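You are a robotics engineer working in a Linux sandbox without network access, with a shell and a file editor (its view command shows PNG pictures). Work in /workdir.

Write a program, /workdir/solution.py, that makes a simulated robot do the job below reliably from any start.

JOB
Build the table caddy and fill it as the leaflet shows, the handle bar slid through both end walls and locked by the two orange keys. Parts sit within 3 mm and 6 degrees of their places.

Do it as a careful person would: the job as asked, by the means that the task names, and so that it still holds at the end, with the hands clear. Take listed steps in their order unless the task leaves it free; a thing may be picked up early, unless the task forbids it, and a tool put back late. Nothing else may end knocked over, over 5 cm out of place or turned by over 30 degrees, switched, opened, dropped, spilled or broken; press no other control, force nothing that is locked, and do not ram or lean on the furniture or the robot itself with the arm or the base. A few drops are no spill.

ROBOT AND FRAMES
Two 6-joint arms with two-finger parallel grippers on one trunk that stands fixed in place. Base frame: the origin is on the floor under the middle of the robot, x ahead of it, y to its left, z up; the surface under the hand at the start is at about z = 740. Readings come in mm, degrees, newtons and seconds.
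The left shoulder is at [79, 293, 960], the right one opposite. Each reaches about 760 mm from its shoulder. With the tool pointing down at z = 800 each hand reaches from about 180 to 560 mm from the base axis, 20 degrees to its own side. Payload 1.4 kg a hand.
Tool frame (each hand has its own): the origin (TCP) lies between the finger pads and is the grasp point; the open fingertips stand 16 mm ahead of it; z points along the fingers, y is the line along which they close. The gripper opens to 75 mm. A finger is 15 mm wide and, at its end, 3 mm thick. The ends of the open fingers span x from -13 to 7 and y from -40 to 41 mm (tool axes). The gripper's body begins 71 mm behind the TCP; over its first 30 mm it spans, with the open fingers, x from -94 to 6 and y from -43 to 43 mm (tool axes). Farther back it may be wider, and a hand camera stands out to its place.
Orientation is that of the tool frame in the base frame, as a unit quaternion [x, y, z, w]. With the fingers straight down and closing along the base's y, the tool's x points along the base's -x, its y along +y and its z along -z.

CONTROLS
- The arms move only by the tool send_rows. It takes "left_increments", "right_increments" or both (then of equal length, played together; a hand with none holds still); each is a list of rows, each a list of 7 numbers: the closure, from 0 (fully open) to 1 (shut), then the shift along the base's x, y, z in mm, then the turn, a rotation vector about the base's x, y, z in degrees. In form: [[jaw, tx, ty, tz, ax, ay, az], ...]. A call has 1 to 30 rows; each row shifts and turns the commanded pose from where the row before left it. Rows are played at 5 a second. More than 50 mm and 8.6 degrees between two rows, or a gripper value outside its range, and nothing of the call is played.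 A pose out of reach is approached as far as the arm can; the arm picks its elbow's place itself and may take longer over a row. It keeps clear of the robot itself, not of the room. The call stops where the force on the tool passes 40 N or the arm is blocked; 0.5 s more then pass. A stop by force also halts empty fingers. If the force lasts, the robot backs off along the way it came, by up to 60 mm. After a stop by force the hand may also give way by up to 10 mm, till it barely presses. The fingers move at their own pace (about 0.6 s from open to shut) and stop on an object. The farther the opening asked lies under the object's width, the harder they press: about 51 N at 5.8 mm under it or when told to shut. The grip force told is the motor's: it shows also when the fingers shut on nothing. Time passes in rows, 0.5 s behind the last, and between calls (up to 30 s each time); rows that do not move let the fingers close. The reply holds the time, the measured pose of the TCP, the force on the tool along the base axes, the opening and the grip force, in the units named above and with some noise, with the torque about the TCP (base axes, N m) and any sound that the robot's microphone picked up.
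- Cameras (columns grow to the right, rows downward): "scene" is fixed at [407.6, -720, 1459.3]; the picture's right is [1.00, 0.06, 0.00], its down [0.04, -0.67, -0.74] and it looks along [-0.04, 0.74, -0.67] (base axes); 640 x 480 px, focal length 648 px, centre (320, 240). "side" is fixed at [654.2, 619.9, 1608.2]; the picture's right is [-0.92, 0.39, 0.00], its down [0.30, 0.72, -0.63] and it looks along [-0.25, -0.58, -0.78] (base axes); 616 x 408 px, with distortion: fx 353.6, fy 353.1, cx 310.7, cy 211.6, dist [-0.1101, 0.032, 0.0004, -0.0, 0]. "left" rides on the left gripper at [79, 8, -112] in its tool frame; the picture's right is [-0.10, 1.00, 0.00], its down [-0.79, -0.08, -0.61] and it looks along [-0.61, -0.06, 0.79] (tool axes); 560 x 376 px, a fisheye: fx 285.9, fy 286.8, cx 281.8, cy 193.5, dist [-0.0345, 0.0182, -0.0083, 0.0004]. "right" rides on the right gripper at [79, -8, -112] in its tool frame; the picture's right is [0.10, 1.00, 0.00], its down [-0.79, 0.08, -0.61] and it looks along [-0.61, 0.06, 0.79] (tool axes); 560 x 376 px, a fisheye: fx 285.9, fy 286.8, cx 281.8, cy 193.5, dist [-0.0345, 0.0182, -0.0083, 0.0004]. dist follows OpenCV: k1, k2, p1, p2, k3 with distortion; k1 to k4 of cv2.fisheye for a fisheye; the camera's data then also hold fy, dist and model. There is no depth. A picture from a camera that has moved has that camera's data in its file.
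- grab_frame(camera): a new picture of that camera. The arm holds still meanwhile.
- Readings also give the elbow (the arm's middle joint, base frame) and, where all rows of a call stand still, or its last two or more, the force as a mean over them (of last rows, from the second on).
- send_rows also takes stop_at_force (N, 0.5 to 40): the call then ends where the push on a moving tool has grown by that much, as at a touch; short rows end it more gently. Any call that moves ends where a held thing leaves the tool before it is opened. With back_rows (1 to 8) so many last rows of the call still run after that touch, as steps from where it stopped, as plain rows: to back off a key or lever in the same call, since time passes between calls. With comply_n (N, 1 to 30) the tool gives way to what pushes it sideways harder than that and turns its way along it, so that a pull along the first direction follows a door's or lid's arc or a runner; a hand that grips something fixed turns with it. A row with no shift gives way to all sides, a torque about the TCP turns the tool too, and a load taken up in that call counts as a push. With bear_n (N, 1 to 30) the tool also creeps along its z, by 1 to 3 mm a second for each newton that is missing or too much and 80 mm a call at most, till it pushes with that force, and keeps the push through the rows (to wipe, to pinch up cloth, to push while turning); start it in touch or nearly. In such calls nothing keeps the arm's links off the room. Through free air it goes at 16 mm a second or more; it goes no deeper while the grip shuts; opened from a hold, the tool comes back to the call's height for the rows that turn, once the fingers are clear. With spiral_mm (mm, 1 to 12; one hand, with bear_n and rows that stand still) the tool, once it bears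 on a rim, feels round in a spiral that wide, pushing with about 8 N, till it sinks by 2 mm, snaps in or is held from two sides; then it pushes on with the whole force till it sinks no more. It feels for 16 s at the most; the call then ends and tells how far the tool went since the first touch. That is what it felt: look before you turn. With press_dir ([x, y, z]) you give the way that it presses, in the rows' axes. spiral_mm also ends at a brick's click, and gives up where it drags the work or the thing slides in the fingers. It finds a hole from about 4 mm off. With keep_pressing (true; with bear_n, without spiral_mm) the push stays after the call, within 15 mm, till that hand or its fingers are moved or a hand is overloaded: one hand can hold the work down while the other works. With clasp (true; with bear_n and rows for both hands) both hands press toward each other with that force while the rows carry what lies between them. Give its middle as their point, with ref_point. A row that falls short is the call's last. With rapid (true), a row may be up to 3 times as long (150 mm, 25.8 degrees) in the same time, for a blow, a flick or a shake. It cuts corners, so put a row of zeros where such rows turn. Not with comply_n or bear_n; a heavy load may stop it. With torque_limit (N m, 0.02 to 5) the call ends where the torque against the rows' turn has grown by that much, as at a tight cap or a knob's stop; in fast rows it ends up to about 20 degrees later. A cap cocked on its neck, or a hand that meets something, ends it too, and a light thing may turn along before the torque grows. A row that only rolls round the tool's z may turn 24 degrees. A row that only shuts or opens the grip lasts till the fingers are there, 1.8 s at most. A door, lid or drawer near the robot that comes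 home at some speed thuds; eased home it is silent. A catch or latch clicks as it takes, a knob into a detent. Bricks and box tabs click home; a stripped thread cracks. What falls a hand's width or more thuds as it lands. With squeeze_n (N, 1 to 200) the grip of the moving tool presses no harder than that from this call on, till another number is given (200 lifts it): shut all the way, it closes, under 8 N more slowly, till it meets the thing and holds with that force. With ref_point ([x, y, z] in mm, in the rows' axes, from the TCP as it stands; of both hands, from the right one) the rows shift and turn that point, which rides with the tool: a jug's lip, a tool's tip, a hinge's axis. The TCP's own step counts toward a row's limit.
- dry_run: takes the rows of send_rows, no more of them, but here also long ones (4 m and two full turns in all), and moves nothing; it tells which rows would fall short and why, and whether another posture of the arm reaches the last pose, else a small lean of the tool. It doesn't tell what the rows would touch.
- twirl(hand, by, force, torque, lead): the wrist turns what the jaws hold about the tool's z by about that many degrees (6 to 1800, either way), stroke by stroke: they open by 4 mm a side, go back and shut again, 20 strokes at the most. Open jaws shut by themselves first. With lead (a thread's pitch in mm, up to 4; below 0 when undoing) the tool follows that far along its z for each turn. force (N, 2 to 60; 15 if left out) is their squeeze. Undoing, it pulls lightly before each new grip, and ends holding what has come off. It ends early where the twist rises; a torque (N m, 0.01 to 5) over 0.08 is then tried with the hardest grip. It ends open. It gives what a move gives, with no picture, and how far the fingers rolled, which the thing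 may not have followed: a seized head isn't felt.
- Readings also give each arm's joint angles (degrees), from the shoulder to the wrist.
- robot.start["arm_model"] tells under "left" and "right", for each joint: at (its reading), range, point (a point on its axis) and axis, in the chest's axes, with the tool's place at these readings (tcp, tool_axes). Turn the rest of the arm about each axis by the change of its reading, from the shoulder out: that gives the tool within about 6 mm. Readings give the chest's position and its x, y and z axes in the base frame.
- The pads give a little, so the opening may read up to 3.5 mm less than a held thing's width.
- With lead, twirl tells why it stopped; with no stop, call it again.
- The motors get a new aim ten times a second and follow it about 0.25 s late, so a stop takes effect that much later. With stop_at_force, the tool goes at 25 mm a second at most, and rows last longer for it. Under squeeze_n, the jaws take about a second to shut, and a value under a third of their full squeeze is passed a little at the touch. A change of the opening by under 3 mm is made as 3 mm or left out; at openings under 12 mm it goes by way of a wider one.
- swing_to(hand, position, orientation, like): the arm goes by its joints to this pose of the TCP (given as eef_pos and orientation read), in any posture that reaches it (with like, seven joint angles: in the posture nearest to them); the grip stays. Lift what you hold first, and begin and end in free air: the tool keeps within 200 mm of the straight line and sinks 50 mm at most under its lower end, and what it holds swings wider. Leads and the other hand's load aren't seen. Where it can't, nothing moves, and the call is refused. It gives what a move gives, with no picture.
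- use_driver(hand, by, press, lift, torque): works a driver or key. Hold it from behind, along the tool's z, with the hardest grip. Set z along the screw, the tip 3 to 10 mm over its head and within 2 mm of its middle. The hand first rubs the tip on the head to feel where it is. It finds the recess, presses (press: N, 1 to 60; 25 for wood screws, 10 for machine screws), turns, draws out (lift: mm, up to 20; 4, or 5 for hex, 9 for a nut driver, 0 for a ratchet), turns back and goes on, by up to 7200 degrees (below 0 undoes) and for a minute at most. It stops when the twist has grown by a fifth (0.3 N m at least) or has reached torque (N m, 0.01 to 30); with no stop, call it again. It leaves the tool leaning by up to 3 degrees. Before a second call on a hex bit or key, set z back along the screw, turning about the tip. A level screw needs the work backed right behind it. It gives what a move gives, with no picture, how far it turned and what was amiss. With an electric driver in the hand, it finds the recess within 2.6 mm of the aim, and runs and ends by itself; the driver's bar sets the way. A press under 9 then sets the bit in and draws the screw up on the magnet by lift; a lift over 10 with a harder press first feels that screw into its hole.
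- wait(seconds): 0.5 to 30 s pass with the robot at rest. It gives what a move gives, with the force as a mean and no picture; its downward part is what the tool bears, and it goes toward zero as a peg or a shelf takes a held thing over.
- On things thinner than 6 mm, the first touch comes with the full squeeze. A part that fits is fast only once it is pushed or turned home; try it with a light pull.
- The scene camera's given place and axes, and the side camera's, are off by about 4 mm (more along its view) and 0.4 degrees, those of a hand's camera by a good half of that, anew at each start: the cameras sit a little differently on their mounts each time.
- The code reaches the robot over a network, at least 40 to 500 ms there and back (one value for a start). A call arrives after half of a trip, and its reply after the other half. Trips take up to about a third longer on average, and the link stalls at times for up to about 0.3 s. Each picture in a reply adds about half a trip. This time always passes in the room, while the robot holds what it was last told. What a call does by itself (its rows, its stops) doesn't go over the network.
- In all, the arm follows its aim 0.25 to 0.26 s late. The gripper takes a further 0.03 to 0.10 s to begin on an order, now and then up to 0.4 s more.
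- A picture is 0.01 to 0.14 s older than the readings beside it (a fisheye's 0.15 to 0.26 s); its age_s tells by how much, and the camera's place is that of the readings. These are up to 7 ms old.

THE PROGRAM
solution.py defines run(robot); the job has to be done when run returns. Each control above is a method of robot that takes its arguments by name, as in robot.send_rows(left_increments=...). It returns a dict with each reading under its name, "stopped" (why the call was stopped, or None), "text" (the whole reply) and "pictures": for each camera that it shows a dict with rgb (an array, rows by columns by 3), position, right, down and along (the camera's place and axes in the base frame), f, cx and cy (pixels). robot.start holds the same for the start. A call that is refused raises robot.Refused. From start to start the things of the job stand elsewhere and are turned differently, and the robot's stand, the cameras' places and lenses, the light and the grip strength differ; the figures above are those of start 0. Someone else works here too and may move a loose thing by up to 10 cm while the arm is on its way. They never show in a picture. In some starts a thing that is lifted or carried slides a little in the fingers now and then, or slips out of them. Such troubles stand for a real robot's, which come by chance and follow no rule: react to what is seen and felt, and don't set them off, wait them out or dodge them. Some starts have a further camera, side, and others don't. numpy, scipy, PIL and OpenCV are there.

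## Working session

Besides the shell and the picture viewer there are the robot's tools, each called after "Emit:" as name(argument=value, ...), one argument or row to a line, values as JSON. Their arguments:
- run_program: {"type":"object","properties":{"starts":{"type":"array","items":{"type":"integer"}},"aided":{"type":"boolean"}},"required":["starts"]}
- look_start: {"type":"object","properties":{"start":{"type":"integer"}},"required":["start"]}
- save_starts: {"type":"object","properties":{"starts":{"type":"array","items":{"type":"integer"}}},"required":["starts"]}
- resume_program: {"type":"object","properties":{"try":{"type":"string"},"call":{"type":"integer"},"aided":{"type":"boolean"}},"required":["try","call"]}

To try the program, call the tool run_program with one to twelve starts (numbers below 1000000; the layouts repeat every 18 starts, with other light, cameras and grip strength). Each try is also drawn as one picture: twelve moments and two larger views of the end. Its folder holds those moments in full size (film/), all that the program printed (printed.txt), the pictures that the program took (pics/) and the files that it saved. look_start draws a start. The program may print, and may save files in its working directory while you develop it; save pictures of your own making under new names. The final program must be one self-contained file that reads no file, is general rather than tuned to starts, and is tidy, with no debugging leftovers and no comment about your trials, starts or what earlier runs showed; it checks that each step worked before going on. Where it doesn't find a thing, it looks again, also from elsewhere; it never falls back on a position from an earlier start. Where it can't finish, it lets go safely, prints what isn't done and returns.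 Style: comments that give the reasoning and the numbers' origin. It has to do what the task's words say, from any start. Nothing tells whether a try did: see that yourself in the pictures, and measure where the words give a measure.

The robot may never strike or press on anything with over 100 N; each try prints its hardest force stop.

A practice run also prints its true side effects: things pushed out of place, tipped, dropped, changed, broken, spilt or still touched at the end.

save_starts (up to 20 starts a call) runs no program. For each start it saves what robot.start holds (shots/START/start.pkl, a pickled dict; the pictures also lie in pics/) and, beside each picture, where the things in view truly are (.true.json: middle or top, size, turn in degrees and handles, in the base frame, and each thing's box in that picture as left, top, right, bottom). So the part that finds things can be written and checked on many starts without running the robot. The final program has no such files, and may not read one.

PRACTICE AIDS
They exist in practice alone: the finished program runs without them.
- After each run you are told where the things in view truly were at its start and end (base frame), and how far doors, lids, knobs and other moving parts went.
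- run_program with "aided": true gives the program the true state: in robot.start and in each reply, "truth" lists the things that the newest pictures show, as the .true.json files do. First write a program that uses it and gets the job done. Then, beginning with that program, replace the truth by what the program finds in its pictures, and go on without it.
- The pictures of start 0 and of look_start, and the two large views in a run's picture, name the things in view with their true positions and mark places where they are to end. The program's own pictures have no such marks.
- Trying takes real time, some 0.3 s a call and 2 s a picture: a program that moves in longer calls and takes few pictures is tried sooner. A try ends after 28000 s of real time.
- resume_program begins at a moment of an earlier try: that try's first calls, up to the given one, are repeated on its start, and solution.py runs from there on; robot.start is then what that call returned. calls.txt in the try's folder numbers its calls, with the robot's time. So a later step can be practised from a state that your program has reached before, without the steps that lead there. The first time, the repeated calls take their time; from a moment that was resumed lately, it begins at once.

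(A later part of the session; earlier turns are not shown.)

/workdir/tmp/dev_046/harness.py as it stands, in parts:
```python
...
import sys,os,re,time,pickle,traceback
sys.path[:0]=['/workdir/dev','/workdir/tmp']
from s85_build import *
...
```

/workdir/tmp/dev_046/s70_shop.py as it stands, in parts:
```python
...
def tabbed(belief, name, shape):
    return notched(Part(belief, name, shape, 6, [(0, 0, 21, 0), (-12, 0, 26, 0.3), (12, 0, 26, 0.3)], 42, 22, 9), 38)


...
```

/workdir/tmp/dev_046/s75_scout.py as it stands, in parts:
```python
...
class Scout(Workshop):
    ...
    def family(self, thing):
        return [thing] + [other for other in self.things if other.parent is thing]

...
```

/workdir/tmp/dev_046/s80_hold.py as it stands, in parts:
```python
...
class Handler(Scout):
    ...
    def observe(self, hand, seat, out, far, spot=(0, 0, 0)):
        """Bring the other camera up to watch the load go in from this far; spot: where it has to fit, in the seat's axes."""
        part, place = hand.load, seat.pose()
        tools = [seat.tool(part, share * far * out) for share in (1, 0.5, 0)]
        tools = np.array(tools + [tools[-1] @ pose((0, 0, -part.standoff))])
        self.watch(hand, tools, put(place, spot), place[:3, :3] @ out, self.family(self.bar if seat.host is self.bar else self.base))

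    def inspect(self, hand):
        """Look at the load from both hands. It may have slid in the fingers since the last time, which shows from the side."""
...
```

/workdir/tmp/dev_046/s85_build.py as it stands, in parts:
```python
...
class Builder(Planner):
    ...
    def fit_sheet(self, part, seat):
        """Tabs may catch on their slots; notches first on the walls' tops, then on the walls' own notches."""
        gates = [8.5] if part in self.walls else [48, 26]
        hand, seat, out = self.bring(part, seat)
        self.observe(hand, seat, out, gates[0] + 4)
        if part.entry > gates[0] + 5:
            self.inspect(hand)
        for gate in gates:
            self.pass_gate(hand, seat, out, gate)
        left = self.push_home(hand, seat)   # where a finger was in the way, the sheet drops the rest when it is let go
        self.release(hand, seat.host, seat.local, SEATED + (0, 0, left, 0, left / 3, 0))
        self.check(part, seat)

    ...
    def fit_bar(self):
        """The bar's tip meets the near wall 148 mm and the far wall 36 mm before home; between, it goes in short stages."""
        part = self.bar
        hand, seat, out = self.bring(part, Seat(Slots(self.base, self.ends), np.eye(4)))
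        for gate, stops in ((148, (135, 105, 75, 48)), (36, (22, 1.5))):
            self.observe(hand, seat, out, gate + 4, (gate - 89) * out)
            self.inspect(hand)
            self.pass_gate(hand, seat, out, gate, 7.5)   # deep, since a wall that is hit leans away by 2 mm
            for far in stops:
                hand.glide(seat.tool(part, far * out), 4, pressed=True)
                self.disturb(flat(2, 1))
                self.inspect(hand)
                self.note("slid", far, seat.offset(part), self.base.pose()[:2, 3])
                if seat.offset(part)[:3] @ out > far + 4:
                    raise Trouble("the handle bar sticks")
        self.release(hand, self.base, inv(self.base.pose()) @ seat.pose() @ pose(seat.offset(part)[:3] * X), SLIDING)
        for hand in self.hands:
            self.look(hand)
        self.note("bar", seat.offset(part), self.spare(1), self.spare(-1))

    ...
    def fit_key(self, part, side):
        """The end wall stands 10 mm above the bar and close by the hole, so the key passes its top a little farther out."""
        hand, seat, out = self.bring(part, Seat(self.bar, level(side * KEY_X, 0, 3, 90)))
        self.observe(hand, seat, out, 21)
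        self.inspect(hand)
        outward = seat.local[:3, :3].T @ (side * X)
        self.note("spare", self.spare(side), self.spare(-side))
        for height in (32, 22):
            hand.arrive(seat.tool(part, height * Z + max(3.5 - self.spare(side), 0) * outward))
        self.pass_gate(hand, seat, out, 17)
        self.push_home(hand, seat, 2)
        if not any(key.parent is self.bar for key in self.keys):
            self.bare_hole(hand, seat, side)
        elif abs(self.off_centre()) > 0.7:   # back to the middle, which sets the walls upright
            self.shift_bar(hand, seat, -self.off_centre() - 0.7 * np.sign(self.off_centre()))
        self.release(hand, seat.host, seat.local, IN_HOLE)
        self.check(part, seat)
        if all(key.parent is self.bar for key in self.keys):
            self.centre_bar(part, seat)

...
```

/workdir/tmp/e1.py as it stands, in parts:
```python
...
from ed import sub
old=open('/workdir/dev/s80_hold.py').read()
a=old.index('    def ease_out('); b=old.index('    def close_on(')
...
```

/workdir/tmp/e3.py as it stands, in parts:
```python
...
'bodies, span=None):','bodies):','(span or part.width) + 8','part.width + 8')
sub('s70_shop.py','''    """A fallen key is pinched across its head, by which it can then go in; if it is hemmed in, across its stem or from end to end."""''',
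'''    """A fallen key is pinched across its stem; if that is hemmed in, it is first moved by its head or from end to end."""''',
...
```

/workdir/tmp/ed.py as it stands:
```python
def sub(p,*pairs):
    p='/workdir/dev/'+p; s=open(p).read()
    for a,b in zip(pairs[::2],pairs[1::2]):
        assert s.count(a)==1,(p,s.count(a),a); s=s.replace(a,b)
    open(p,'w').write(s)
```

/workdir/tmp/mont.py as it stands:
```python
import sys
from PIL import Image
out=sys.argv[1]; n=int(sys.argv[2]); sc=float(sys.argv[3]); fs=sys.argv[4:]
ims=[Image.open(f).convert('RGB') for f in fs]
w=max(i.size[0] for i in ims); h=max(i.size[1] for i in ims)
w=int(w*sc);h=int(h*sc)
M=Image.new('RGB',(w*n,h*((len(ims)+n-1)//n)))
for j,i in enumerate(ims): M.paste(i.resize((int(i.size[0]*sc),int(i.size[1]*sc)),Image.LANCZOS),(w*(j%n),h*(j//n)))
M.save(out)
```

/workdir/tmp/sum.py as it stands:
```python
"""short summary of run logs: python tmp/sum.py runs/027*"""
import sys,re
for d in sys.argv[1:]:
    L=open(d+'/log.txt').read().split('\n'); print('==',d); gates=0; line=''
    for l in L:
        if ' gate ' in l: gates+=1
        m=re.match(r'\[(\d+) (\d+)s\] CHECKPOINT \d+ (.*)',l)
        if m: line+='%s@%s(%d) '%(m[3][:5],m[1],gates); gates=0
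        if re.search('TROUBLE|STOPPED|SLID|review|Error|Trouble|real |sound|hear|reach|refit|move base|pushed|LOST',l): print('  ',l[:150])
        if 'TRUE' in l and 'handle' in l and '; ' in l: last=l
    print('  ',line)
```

```bash
cd /workdir; export OMP_NUM_THREADS=1; python - <<'EOF'
import sys; sys.path.insert(0,'/workdir/tmp')
from ed import sub
sub('s80_hold.py','''        """Bring the other camera up to watch the load go in from this far; spot: where it has to fit, in the seat's axes."""''',
'''        """Bring the other camera up to watch the load go in from this far, and look; spot: where it has to fit, in the seat's axes."""''',
'''self.family(self.bar if seat.host is self.bar else self.base))
''','''self.family(self.bar if seat.host is self.bar else self.base))
        self.inspect(hand)
''')
sub('s85_build.py','''        if part.entry > gates[0] + 5:
            self.inspect(hand)
''','','''(gate - 89) * out)
            self.inspect(hand)
''','''(gate - 89) * out)
''','''        self.observe(hand, seat, out, 21)
        self.inspect(hand)
''','''        self.observe(hand, seat, out, 21)
''')
sub('s70_shop.py','42, 22, 9), 38)','42, 22, 13), 38)')
EOF
grep -n "observe(" dev/s*.py | cut -c1-140
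```

```text
dev/s80_hold.py:235:    def observe(self, hand, seat, out, far, spot=(0, 0, 0)):
dev/s85_build.py:81:        self.observe(hand, seat, out, gates[0] + 4)
dev/s85_build.py:101:        self.observe(hand, seat, out, 52)
dev/s85_build.py:121:            self.observe(hand, seat, out, gate + 4, (gate - 89) * out)
dev/s85_build.py:143:        self.observe(hand, seat, out, 21)
```

Emit:
run_program(
  starts=[41,43,44,47],
)

```text
start 41: the program ran to its end; ended at 1098 s after 686 calls; force stops 0; side effects: none; picture: runs/047_start41/film.png
truly, at the start (base frame, mm): caddy base middle [488.0, 89.0, 746.0], turned 88.0 degrees; side wall middle [425.0, 300.0, 778.0], turned -90.0 degrees; side wall middle [515.0, 300.0, 778.0], turned -90.0 degrees; tabbed divider middle [470.0, 300.0, 778.0], turned -90.0 degrees; cross divider middle [425.0, -105.0, 770.0], turned -90.0 degrees; end wall middle [470.0, -105.0, 815.0], turned -90.0 degrees; end wall middle [515.0, -105.0, 815.0], turned -90.0 degrees; handle bar middle [325.0, -80.0, 758.0], turned -90.0 degrees; orange key middle [363.0, -245.0, 770.0], turned -90.0 degrees; orange key middle [407.0, -245.0, 770.0], turned -90.0 degrees; salt shaker middle [319.0, 196.0, 780.0], turned 36.0 degrees; pepper shaker middle [288.0, 388.0, 780.0], turned 34.0 degrees; sauce bottle middle [323.0, 79.0, 791.0], turned -144.0 degrees; mustard bottle middle [345.0, 312.0, 791.0], turned 62.0 degrees; red letter v middle [365.0, -490.0, 783.0], turned -90.0 degrees; red letter i middle [425.0, -490.0, 783.0], turned -90.0 degrees
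truly, at the end (base frame, mm): caddy base middle [287.0, 106.0, 746.0], turned 179.0 degrees; side wall middle [287.0, 50.0, 772.0], turned -1.0 degrees; side wall middle [288.0, 162.0, 772.0], turned -1.0 degrees; tabbed divider middle [287.0, 106.0, 772.0], turned -1.0 degrees; cross divider middle [287.0, 106.0, 776.0], turned -91.0 degrees; end wall middle [343.0, 105.0, 821.0], turned -91.0 degrees; end wall middle [231.0, 107.0, 821.0], turned -91.0 degrees; handle bar middle [288.0, 106.0, 877.0], turned 0.0 degrees; orange key middle [350.0, 106.0, 886.0], turned 90.0 degrees; orange key middle [225.0, 107.0, 886.0], turned -90.0 degrees; salt shaker middle [258.0, 78.0, 792.0], turned 95.0 degrees; pepper shaker middle [315.0, 78.0, 792.0], turned 18.0 degrees; sauce bottle middle [259.0, 134.0, 803.0], turned 169.0 degrees; mustard bottle middle [315.0, 135.0, 803.0], turned 105.0 degrees; red letter v middle [365.0, -490.0, 783.0], turned -90.0 degrees; red letter i middle [425.0, -490.0, 783.0], turned -90.0 degrees
The caddy is built and filled.

start 43: the program ran to its end; ended at 1301 s after 683 calls; force stops 0; side effects: none; picture: runs/047_start43/film.png
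truly, at the start (base frame, mm): caddy base middle [470.0, 97.0, 746.0], turned 106.0 degrees; side wall middle [425.0, 300.0, 778.0], turned -90.0 degrees; side wall middle [515.0, 300.0, 778.0], turned -90.0 degrees; tabbed divider middle [470.0, 300.0, 778.0], turned -90.0 degrees; cross divider middle [425.0, -105.0, 770.0], turned -90.0 degrees; end wall middle [470.0, -105.0, 815.0], turned -90.0 degrees; end wall middle [515.0, -105.0, 815.0], turned -90.0 degrees; handle bar middle [325.0, -80.0, 758.0], turned -90.0 degrees; orange key middle [363.0, -245.0, 770.0], turned -90.0 degrees; orange key middle [407.0, -245.0, 770.0], turned -90.0 degrees; salt shaker middle [269.0, 480.0, 780.0], turned 69.0 degrees; pepper shaker middle [566.0, 234.0, 780.0], turned 6.0 degrees; sauce bottle middle [316.0, 140.0, 791.0], turned -169.0 degrees; mustard bottle middle [288.0, 359.0, 791.0], turned -95.0 degrees; red letter v middle [365.0, -490.0, 783.0], turned -90.0 degrees
truly, at the end (base frame, mm): caddy base middle [282.0, 104.0, 746.0], turned 179.0 degrees; side wall middle [281.0, 48.0, 772.0], turned -1.0 degrees; side wall middle [283.0, 160.0, 772.0], turned 179.0 degrees; tabbed divider middle [282.0, 104.0, 772.0], turned -1.0 degrees; cross divider middle [282.0, 103.0, 776.0], turned -91.0 degrees; end wall middle [338.0, 103.0, 821.0], turned -91.0 degrees; end wall middle [226.0, 104.0, 821.0], turned -91.0 degrees; handle bar middle [282.0, 104.0, 877.0], turned -1.0 degrees; orange key middle [345.0, 103.0, 886.0], turned -91.0 degrees; orange key middle [219.0, 105.0, 886.0], turned -90.0 degrees; salt shaker middle [253.0, 74.0, 792.0], turned -38.0 degrees; pepper shaker middle [309.0, 76.0, 792.0], turned -10.0 degrees; sauce bottle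 middle [254.0, 132.0, 803.0], turned 175.0 degrees; mustard bottle middle [310.0, 131.0, 803.0], turned -80.0 degrees; red letter v middle [365.0, -490.0, 783.0], turned -90.0 degrees; red letter i middle [425.0, -490.0, 783.0], turned -90.0 degrees
The caddy is built and filled.

start 44: the program ran to its end; ended at 1178 s after 664 calls; force stops 0; side effects: none; picture: runs/047_start44/film.png
truly, at the start (base frame, mm): caddy base middle [330.0, 71.0, 746.0], turned 80.0 degrees; side wall middle [425.0, 300.0, 778.0], turned -90.0 degrees; side wall middle [515.0, 300.0, 778.0], turned -90.0 degrees; tabbed divider middle [470.0, 300.0, 778.0], turned -90.0 degrees; cross divider middle [425.0, -105.0, 770.0], turned -90.0 degrees; end wall middle [470.0, -105.0, 815.0], turned -90.0 degrees; end wall middle [515.0, -105.0, 815.0], turned -90.0 degrees; handle bar middle [325.0, -80.0, 758.0], turned -90.0 degrees; orange key middle [363.0, -245.0, 770.0], turned -90.0 degrees; orange key middle [407.0, -245.0, 770.0], turned -90.0 degrees; salt shaker middle [267.0, 507.0, 780.0], turned -7.0 degrees; pepper shaker middle [284.0, 323.0, 780.0], turned 141.0 degrees; sauce bottle middle [578.0, 212.0, 791.0], turned -166.0 degrees; mustard bottle middle [408.0, 429.0, 791.0], turned 128.0 degrees; red letter v middle [365.0, -490.0, 783.0], turned -90.0 degrees; red letter i middle [425.0, -490.0, 783.0], turned -90.0 degrees
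truly, at the end (base frame, mm): caddy base middle [282.0, 98.0, 746.0], turned 179.0 degrees; side wall middle [281.0, 42.0, 772.0], turned 0.0 degrees; side wall middle [282.0, 154.0, 772.0], turned 180.0 degrees; tabbed divider middle [281.0, 98.0, 772.0], turned 180.0 degrees; cross divider middle [281.0, 98.0, 776.0], turned -91.0 degrees; end wall middle [337.0, 97.0, 821.0], turned -91.0 degrees; end wall middle [225.0, 98.0, 821.0], turned -90.0 degrees; handle bar middle [282.0, 98.0, 877.0], turned 0.0 degrees; orange key middle [344.0, 98.0, 886.0], turned 90.0 degrees; orange key middle [219.0, 98.0, 886.0], turned -90.0 degrees; salt shaker middle [253.0, 69.0, 792.0], turned -128.0 degrees; pepper shaker middle [309.0, 70.0, 792.0], turned 141.0 degrees; sauce bottle middle [254.0, 127.0, 803.0], turned 103.0 degrees; mustard bottle middle [310.0, 127.0, 803.0], turned -127.0 degrees; red letter v middle [365.0, -490.0, 783.0], turned -90.0 degrees; red letter i middle [425.0, -490.0, 783.0], turned -90.0 degrees
The caddy is built and filled.

start 47: the program ran to its end; ended at 940 s after 507 calls; force stops 0; side effects: none; picture: runs/047_start47/film.png
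truly, at the start (base frame, mm): caddy base middle [536.0, 42.0, 746.0], turned -117.0 degrees; side wall middle [475.0, 250.0, 778.0], turned -90.0 degrees; side wall middle [565.0, 250.0, 778.0], turned -90.0 degrees; tabbed divider middle [520.0, 250.0, 778.0], turned -90.0 degrees; cross divider middle [475.0, -155.0, 770.0], turned -90.0 degrees; end wall middle [520.0, -155.0, 815.0], turned -90.0 degrees; end wall middle [565.0, -155.0, 815.0], turned -90.0 degrees; handle bar middle [375.0, -130.0, 758.0], turned -90.0 degrees; orange key middle [413.0, -295.0, 770.0], turned -90.0 degrees; orange key middle [457.0, -295.0, 770.0], turned -90.0 degrees; salt shaker middle [619.0, 349.0, 780.0], turned -76.0 degrees; pepper shaker middle [331.0, 7.0, 780.0], turned 62.0 degrees; sauce bottle middle [373.0, 208.0, 791.0], turned 72.0 degrees; mustard bottle middle [590.0, 423.0, 791.0], turned 29.0 degrees
truly, at the end (base frame, mm): caddy base middle [341.0, 54.0, 746.0], turned -145.0 degrees; side wall middle [309.0, 100.0, 772.0], turned 35.0 degrees; side wall middle [373.0, 9.0, 772.0], turned -145.0 degrees; tabbed divider middle [341.0, 54.0, 772.0], turned -145.0 degrees; cross divider middle [341.0, 55.0, 776.0], turned -55.0 degrees; end wall middle [520.0, -155.0, 815.0], turned -90.0 degrees; end wall middle [565.0, -155.0, 815.0], turned -90.0 degrees; handle bar middle [375.0, -130.0, 758.0], turned -90.0 degrees; orange key middle [413.0, -295.0, 770.0], turned -90.0 degrees; orange key middle [457.0, -295.0, 770.0], turned -90.0 degrees; salt shaker middle [352.0, 102.0, 792.0], turned -172.0 degrees; pepper shaker middle [301.0, 59.0, 792.0], turned -40.0 degrees; sauce bottle middle [402.0, 63.0, 803.0], turned 38.0 degrees; mustard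 bottle middle [313.0, -4.0, 773.0], turned -51.0 degrees; red letter v middle [415.0, -540.0, 783.0], turned -90.0 degrees
Stopped: missed the mustard bottle. Not done: mustard bottle, end wall, end wall, handle bar, key, key.
```

```bash
cd /workdir; cat > tmp/j047.txt <<'EOF'
41: base 287 106 746 179; side 287 50 772 -1; side 288 162 772 -1; tabb 287 106 772 -1; cros 287 106 776 -91; end 343 105 821 -91; end 231 107 821 -91; hand 288 106 877 0; key 350 106 886 90; key 225 107 886 -90; salt 258 78 792 0; pepp 315 78 792 0; sauc 259 134 803 0; must 315 135 803 0
43: base 282 104 746 179; side 281 48 772 -1; side 283 160 772 179; tabb 282 104 772 -1; cros 282 103 776 -91; end 338 103 821 -91; end 226 104 821 -91; hand 282 104 877 -1; key 345 103 886 -91; key 219 105 886 -90; salt 253 74 792 0; pepp 309 76 792 0; sauc 254 132 803 0; must 310 131 803 0
44: base 282 98 746 179.5; side 281 42 772 0; side 282 154 772 180; tabb 281 98 772 180; cros 281 98 776 -91; end 337 97 821 -91; end 225 98 821 -90; hand 282 98 877 0; key 344 98 886 90; key 219 98 886 -90; salt 253 69 792 0; pepp 309 70 792 0; sauc 254 127 803 0; must 310 127 803 0
EOF
python tmp/judge.py tmp/j047.txt; python tmp/sum.py runs/047* | grep -v refit | cut -c1-220
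```

```text
41 OK   13 parts, worst 1.6 mm 1 deg | must 1.6
43 OK   13 parts, worst 2.4 mm 1 deg | salt 2.4
44 OK   13 parts, worst 1.3 mm 0 deg | salt 1.3 must 1.3
== runs/047_start41
   [20 25s] move base left [ 30.  -68.7  12. ] [-1.  0.  0.] [280. 110.] 0.0 38
   [253 433s]    SLID [-0.29  0.01 -1.63 -0.05 -0.57  0.01]
   [624 1001s] pushed 4.5 [-0.38  0.24  0.63 -0.01 -0.33  0.02] [  1.35  -0.49 124.84] -1.1 3.4
   [629 1006s] pushed 4.4 [-0.14  0.15  0.34  0.09 -0.58  0.02] [ -1.89  -0.71 124.94] 0.9 1.2
   [669 1060s] pushed -2.3 [-0.04  0.59  0.7   0.12  0.04 -0.02] [  0.07  -0.4  124.8 ] 0.5 1.6
   [682 1085s] review -0.4 [0.15 0.24 0.11 0.39 0.07 0.11]
   [686 1098s] real 1316 s
   surve@20(0) base@73(0) side @117(2) tabbe@153(1) side @184(1) cross@225(2) salt @280(1) peppe@321(1) sauce@376(1) musta@413(1) end w@453(2) end w@493(2) handl@573(2) key@636(2) key@682(1) 
== runs/047_start43
   [20 29s] move base left [ 30.  -68.7  12. ] [-1.  0.  0.] [280. 110.] 0.0 35
   [147 281s]    SLID [ 0.26  0.05 -1.61  0.06  0.16  0.18]
   [432 789s]    SLID [-0.32  0.05  1.56  0.05 -4.35 -0.15]
   [620 1100s] pushed -5.8 [-0.89 -0.12  0.63 -0.29 -0.07  0.21] [ -0.38  -0.27 124.61] 0.9 1.0
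   [679 1288s] review -0.0 [0.15 0.22 0.11 0.41 0.07 0.1 ]
   [683 1301s] real 1627 s
   surve@20(0) base@59(0) side @94(1) tabbe@124(1) side @165(1) cross@207(2) salt @267(1) peppe@305(1) sauce@356(1) musta@412(1) end w@467(3) end w@505(2) handl@587(2) key@627(1) key@679(1) 
== runs/047_start44
   [20 27s] move base left [26.  68.7 12. ] [-1.  0.  0.] [280.  92.] 0.0 33
   [201 370s]    SLID [ 2.15 -0.11 -0.82  0.28 -0.24 -0.03]
   [314 548s]    SLID [ 2.38  0.07  0.9  -0.14 -0.59 -0.  ]
   [597 1004s] pushed -7.7 [ 0.25  0.36  0.4  -0.59 -0.18 -0.14] [  1.76  -0.04 124.42] 4.9 -1.4
   [602 1010s] pushed -5.9 [ 0.35  0.42  0.74 -0.19  0.08  0.05] [ -2.88  -0.08 124.42] 0.6 2.3
   [647 1141s] pushed 3.1 [ 0.22  0.37  1.39 -0.01 -0.2   0.31] [  0.27   0.15 124.56] 2.8 0.9
   [660 1166s] review 0.6 [0.13 0.2  0.09 0.36 0.06 0.11]
   [664 1178s] real 1499 s
   surve@20(0) base@39(0) side @80(2) tabbe@114(1) side @145(1) cross@185(2) salt @225(1) peppe@295(1) sauce@333(1) musta@384(1) end w@429(2) end w@474(2) handl@557(2) key@609(1) key@660(1) 
== runs/047_start47
   [20 28s] move base left [ 28.61 -68.7   11.9 ] [ 0.99 -0.    0.14] [328.5  38. ] -150.0 45
   [224 415s]    SLID [ 1.69 -0.28  0.32  0.06  0.51 -0.  ]
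   [368 666s]    SLID [  6.57   0.17   4.8    0.2  -10.88   0.04]
   [375 675s]    SLID [-2.1  -0.34 -1.85 -0.08 -0.89 -0.06]
   [379 683s] TROUBLE the left hand ran into something F [-4.0, -1.9, 22.9]
   [433 772s] TROUBLE missed the mustard bottle
   [447 805s] TROUBLE missed the mustard bottle
   [461 836s] TROUBLE missed the mustard bottle
   [474 866s] TROUBLE missed the mustard bottle
   [488 897s] TROUBLE missed the mustard bottle
   [502 928s] TROUBLE missed the mustard bottle
   [507 940s] real 912 s
   surve@20(0) base@57(0) side @87(1) tabbe@121(1) side @153(1) cross@204(2) salt @247(1) peppe@321(1) sauce@354(1) 
```

View /workdir/runs/047_start47/film.png

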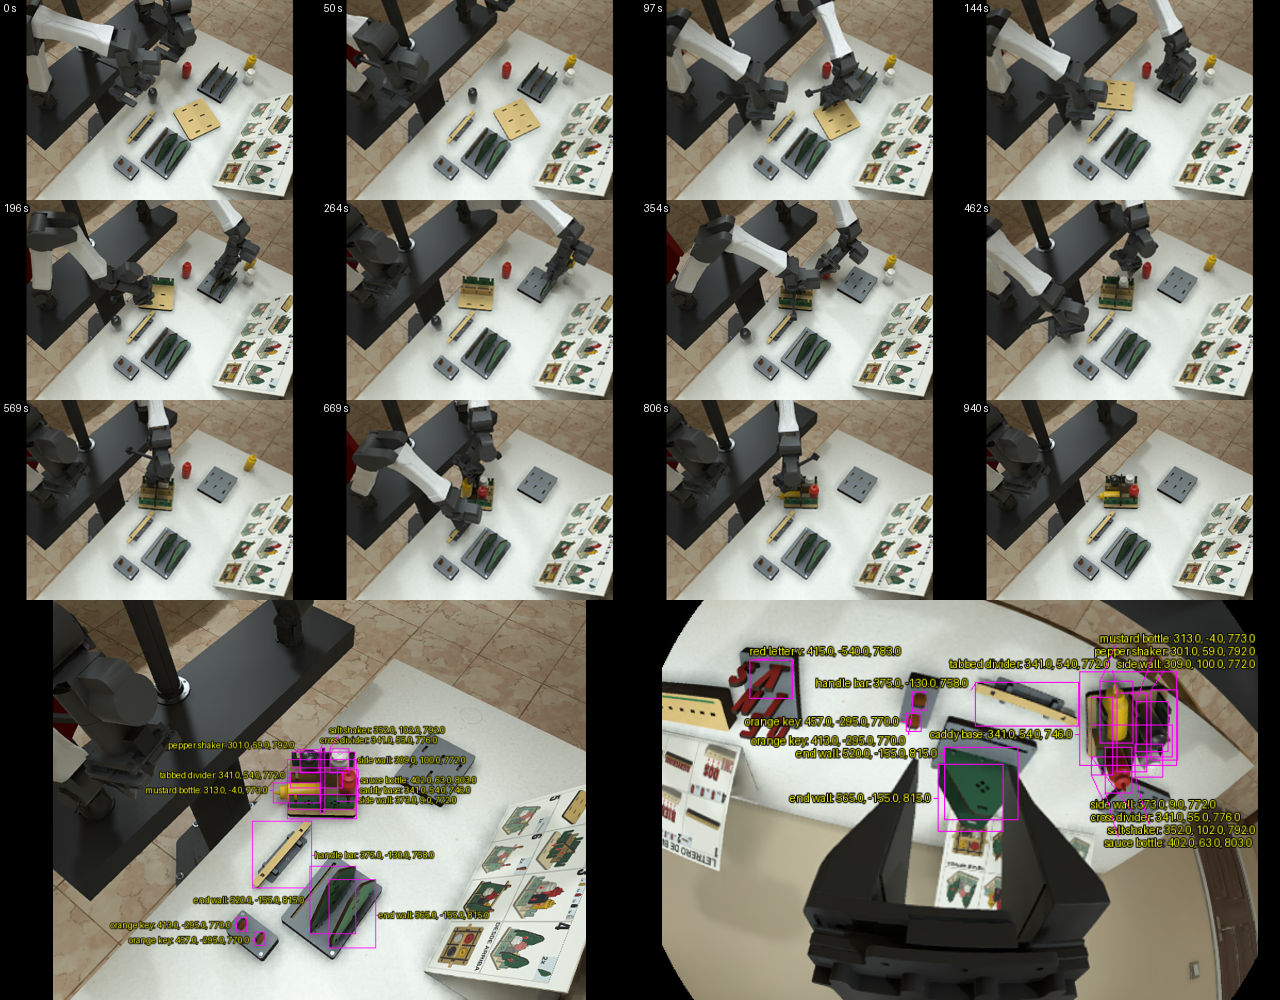

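```bash
cd /workdir; sed -n '/^\[354 .*CHECK/,/^\[447/p' runs/047_start47/log.txt | cut -c1-220; awk '$1>=354 && $1<=436' runs/047_start47/moves.txt | awk '{print $1,$2,$3,$4,$5,"miss",$18,$19,$20,"|",$21,$22,$23,"q",$30,$31,$32,$33,$34,$35,"F",$36}'
```

```text
[354 635s] CHECKPOINT 354 sauce bottle
[354 635s] mustard bottle left [-4.39 -1.18 90.86] [ 0.44  0.12 -0.89]
[358 643s]   look l leftra:100 mustar:51 
[361 648s]   look l leftra:100 mustar:50 
[362 651s]    shut 29.9
[366 664s]   look r leftra:92 rightr:100 keyblo:94 base:97 tabbed:93 sidewa:86 crossd:78 pepper:54 sauceb:66 handle:92 key:95 mustar:28 
[366 664s]    refit mustard bottle 0.29 0.61
[368 666s]   look l rightr:91 keyblo:35 sidewa:28 tabbed:73 sidewa:81 crossd:15 endwal:65 endwal:68 pepper:51 sauceb:75 handle:90 mustar:19 
[368 666s]    SLID [  6.57   0.17   4.8    0.2  -10.88   0.04]
[373 672s]   look r leftra:91 rightr:100 keyblo:96 base:98 tabbed:91 sidewa:79 crossd:77 pepper:52 sauceb:34 handle:92 key:95 mustar:38 
[373 672s]    refit mustard bottle 0.39 0.42
[373 672s]    refit mustard bottle 0.39 0.4
[375 675s]   look l rightr:97 keyblo:89 base:87 sidewa:53 tabbed:77 sidewa:45 endwal:64 endwal:72 pepper:45 sauceb:84 mustar:20 
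[375 675s]    SLID [-2.1  -0.34 -1.85 -0.08 -0.89 -0.06]
[377 678s] gate 48 [-0.94 -0.28 52.09 -0.1   0.12  0.08] [ 1.19 -1.32 43.37 -0.17 -0.13 -0.2 ] F [-1.0, 0.4, 3.1]
[379 683s] TROUBLE the left hand ran into something F [-4.0, -1.9, 22.9]
[386 700s]   look r leftra:99 rightr:100 keyblo:98 base:100 tabbed:55 sidewa:60 crossd:95 endwal:97 pepper:88 sauceb:17 handle:88 key:100 mustar:4 
[386 700s]    refit mustard bottle 0.04 0.16
[386 700s]    refit mustard bottle 0.04 0.18
[388 703s]   look l rightr:81 keyblo:100 base:11 sidewa:3 tabbed:69 sidewa:0 endwal:56 pepper:25 sauceb:0 mustar:6 
[393 709s]   look r leftra:86 rightr:100 keyblo:98 base:99 sidewa:62 tabbed:77 sidewa:68 crossd:95 endwal:93 pepper:92 sauceb:2 handle:92 key:92 mustar:4 
[393 709s]    refit mustard bottle 0.04 0.07
[393 709s]    refit mustard bottle 0.04 0.03
[395 712s]   look l rightr:90 keyblo:100 sidewa:9 tabbed:12 sidewa:28 endwal:54 pepper:51 sauceb:7 handle:86 mustar:19 
[399 718s] gate 48 [-0.58 -0.83 49.92  0.01  0.1   0.17] [-1.06 -1.28 43.12  0.07  0.06 -0.08] F [0.5, -0.3, 1.0]
[406 726s]    guess base [341.5  48.5 752. ] -142 0.56
[406 726s]    guess base [285.5  13.5 752. ] 30 0.23
[406 726s]   look r leftra:72 rightr:100 keyblo:100 base:100 sidewa:11 tabbed:38 sidewa:6 crossd:2 endwal:96 saltsh:0 pepper:30 sauceb:3 handle:92 key:91 mustar:18 
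[406 726s]    refit mustard bottle 0.19 0.18
[406 726s]    refit mustard bottle 0.19 0.05
[408 730s]   look l rightr:90 keyblo:98 sidewa:3 tabbed:0 sidewa:33 crossd:17 endwal:61 saltsh:91 pepper:31 sauceb:0 handle:72 key:34 mustar:12 
[409 734s] down [-1.81  0.75  1.66 -0.16 -0.37  0.04] F [-2.0, -1.4, 2.7]
[410 736s] down [-1.12  0.89  1.66 -0.07 -0.35 -0.01] F [0.1, -1.4, 2.1]
[411 737s] down [-1.34  1.02  1.64 -0.03 -0.29  0.01] F [1.1, -1.0, 2.5]
[412 738s] down [-1.18  0.98  1.72  0.01 -0.23 -0.05] F [0.5, -1.3, 1.6]
[413 740s] down [-1.33  1.03  1.62  0.   -0.23 -0.04] F [0.8, -1.1, 2.0]
[414 741s] down [-1.49  1.11  1.8   0.05 -0.14 -0.05] F [-0.2, -0.7, 1.2]
[418 746s]   look l rightr:88 keyblo:100 base:80 sidewa:12 tabbed:34 sidewa:15 crossd:48 endwal:73 endwal:79 saltsh:9 pepper:55 sauceb:0 handle:71 key:90 mustar:0 
[420 749s]   look r leftra:82 rightr:100 keyblo:98 base:77 sidewa:79 tabbed:84 sidewa:62 crossd:90 endwal:96 saltsh:12 pepper:79 sauceb:0 handle:92 key:90 mustar:3 
[420 749s] checked mustard bottle [-1.49  1.11  0.    0.    0.    0.  ]
[420 749s] TRIM
[420 749s] mustard bottle left [-1.51 -0.4  91.83] [ 0.15  0.04 -0.99]
[424 755s]   look l rightr:100 base:45 sidewa:31 tabbed:54 sidewa:29 crossd:80 endwal:51 endwal:67 saltsh:6 pepper:45 sauceb:2 handle:100 mustar:6 
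[429 762s]   look l rightr:99 base:45 sidewa:18 tabbed:46 sidewa:10 crossd:77 endwal:53 endwal:76 saltsh:0 pepper:37 sauceb:0 handle:100 mustar:1 
[433 772s]    shut 0.0
[433 772s] TROUBLE missed the mustard bottle
[438 785s] mustard bottle left [-1.51 -0.4  91.83] [ 0.15  0.04 -0.99]
[442 793s]   look l rightr:98 base:45 sidewa:30 tabbed:63 sidewa:28 crossd:71 endwal:68 endwal:71 saltsh:0 pepper:58 sauceb:0 handle:93 mustar:6 
[446 799s]   look l rightr:100 base:46 sidewa:21 tabbed:53 sidewa:12 crossd:69 endwal:66 endwal:75 saltsh:0 pepper:33 sauceb:0 handle:75 mustar:3 
[447 805s]    shut 0.3
356 l 0 1 0 miss 1.206 -0.825 0.118 | -0.053 0.08 -0.106 q 12.936 43.6 57.784 50.798 -1.806 -2.496 F 3.868
359 l 0 1 0 miss 0.474 -0.009 -0.397 | 0.03 0.085 -0.065 q 12.929 50.48 53.803 47.95 -1.703 -2.509 F 3.904
363 l 1 1 1 miss -0.043 0.107 2.326 | 0.148 -0.318 0.009 q 12.86 50.351 51.137 50.62 -1.777 -2.546 F 2.592
364 l 0 1 1 miss 0.177 -0.675 0.605 | 0.072 -0.088 0.122 q -43.893 20.372 84.29 60.587 24.022 57.004 F 1.425
369 l 0 1 1 miss -0.862 -0.678 0.717 | -0.477 0.309 0.211 q -40.545 17.804 91.473 51.257 33.496 57.746 F 1.761
370 l 0 1 1 miss 0.004 -0.778 0.857 | -0.053 -0.007 -0.127 q -40.433 17.522 92.064 50.543 33.886 57.311 F 2.408
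371 l 0 1 1 miss -0.31 0.12 -0.109 | 0.029 0.093 -0.076 q -40.505 17.534 91.847 50.606 33.877 57.295 F 1.1
376 l 0 1 1 miss -0.221 -0.626 0.073 | -0.091 -0.021 -0.043 q -39.777 17.294 92.748 50.172 34.891 57.816 F 2.249
377 l 1 1 1 miss 1.135 0.808 -0.228 | 0.096 -0.183 0.203 q -39.971 18.051 93.985 48.127 35.159 57.814 F 3.282
378 l 0 1 1 miss 8.193 30.847 -29.499 | 10.706 -2.857 3.001 q -40.079 20.211 97.679 36.361 45.28 56.048 F 24.246
379 l 0 1 1 miss 10.194 34.348 -30.841 | 12.198 -3.191 4.153 q -40.074 20.456 97.745 35.758 46.978 56.725 F 23.324
380 l 1 1 1 miss -0.216 0.104 -0.113 | 0.128 0.034 0.237 q -39.979 18.639 95.192 40.309 47.192 57.115 F 2.385
382 r 0 1 0 miss -0.169 0.202 -1.476 | -0.286 0.018 0.023 q 9.649 -21.902 87.585 97.251 -0.362 -0.231 F 1.237
383 l 0 1 1 miss -2.987 5.618 -3.077 | 1.806 0.57 0.613 q -38.855 23.392 81.452 65.781 39.902 77.87 F 1.153
384 r 0 1 0 miss -0.143 1.164 -0.555 | 0.357 0.206 -0.2 q 21.207 35.275 81.567 58.972 -25.891 22.579 F 2.825
389 l 0 1 1 miss -0.041 -1.065 2.98 | 0.309 0.223 0.117 q -38.645 23.459 84.343 63.887 38.776 77.331 F 1.034
390 l 0 1 1 miss 1.889 -2.496 2.326 | -0.268 -0.387 0.117 q -38.729 23.607 83.781 64.883 38.757 77.217 F 3.191
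391 l 0 1 1 miss 1.668 -2.138 1.674 | -0.349 -0.42 -0.088 q -38.782 23.611 83.62 64.928 38.68 76.903 F 2.474
396 l 0 1 1 miss 0.625 -1.23 0.574 | -0.181 -0.012 0.062 q -39.044 23.644 83.295 64.916 38.595 77.021 F 3.068
397 l 0 1 1 miss 0.388 -1.173 0.538 | -0.177 -0.006 0.008 q -38.977 23.617 83.347 64.827 38.607 76.993 F 0.374
398 l 0 1 1 miss 0.557 -0.809 2.121 | -0.089 0.056 -0.175 q -39.018 23.563 83.83 64.108 38.601 76.688 F 2.632
399 l 1 1 1 miss 0.662 -1.592 -0.083 | -0.017 0.091 0.07 q -38.921 23.986 84.866 62.865 38.684 77.117 F 1.158
400 l 0 1 1 miss 5.795 5.518 -5.64 | 2.586 -1.602 0.336 q -39.018 26.736 89.344 55.084 41.76 76.725 F 5.862
401 l 0 1 1 miss 1.17 0.452 -0.28 | 1.078 -1.044 -0.208 q -38.605 27.398 89.115 55.256 40.219 76.852 F 4.656
402 l 0 1 1 miss 1.324 0.207 -0.572 | 1.025 -0.976 -0.017 q -38.59 27.375 89.043 55.488 40.16 77.099 F 3.266
409 l 0 1 1 miss -1.328 -1.159 -0.442 | 0.345 -0.302 0.117 q -35.383 27.197 90.592 53.189 38.819 75.612 F 3.64
410 l 0 1 1 miss -1.633 -1.103 -0.134 | 0.287 -0.204 0.014 q -35.506 27.157 90.652 53.033 38.778 75.532 F 2.526
411 l 0 1 1 miss -1.747 -1.198 0.388 | 0.257 -0.145 -0.005 q -35.509 27.13 90.684 52.986 38.721 75.517 F 2.909
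412 l 0 1 1 miss -1.558 -0.997 0.802 | 0.219 -0.087 0.054 q -35.574 27.102 90.687 52.989 38.662 75.521 F 2.121
413 l 0 1 1 miss -1.66 -1.103 1.406 | 0.207 -0.082 0.041 q -35.558 27.115 90.688 52.982 38.655 75.529 F 2.419
414 l 0 1 1 miss -1.676 -1.106 1.218 | 0.153 -0.013 0.049 q -35.59 27.07 90.686 52.996 38.569 75.515 F 1.404
416 l 0 1 0 miss -1.025 -3.726 2.953 | -0.4 0.267 0.106 q -31.465 24.151 87.778 62.289 37.471 80.904 F 2.343
422 l 0 1 0 miss -1.134 -3.12 2.367 | -0.843 -0.081 0.133 q -46.592 29.661 74.393 70.668 7.115 52.231 F 4.217
425 l 0 1 0 miss -0.241 -2.239 1.285 | -0.628 0.089 -0.286 q -47.022 29.503 74.613 70.32 7.081 51.626 F 1.775
426 l 0 1 0 miss -0.876 -0.881 0.565 | -0.33 0.131 -0.17 q -46.958 29.514 74.395 70.301 7.269 51.702 F 2.032
427 l 0 1 0 miss 1.02 -1.445 1.018 | -0.78 -0.307 -0.174 q -47.854 33.244 78.083 63.4 7.211 50.784 F 1.934
430 l 0 1 0 miss 0.875 -1.048 0.955 | -0.375 -0.381 0.189 q -47.624 33.116 78.293 63.093 7.514 51.201 F 1.304
431 l 0 1 0 miss 0.935 -0.986 1.542 | -0.283 -0.261 0.131 q -47.662 33.022 78.565 62.772 7.493 51.128 F 2.909
432 l 0 1 0 miss 0.342 -0.844 1.395 | -0.256 -0.195 0.099 q -47.629 33.053 78.47 62.787 7.464 51.136 F 2.177
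435 l 1 1 0 miss 0.103 -0.805 2.074 | -0.365 -0.247 0.077 q -47.051 30.701 75.8 67.778 7.479 51.477 F 2.404
```

```bash
cd /workdir; python tmp/mont.py tmp/m.png 2 0.66 runs/047_start47/ov/{361,366,368,373,375,386}.png
```

```text
(no output)
```

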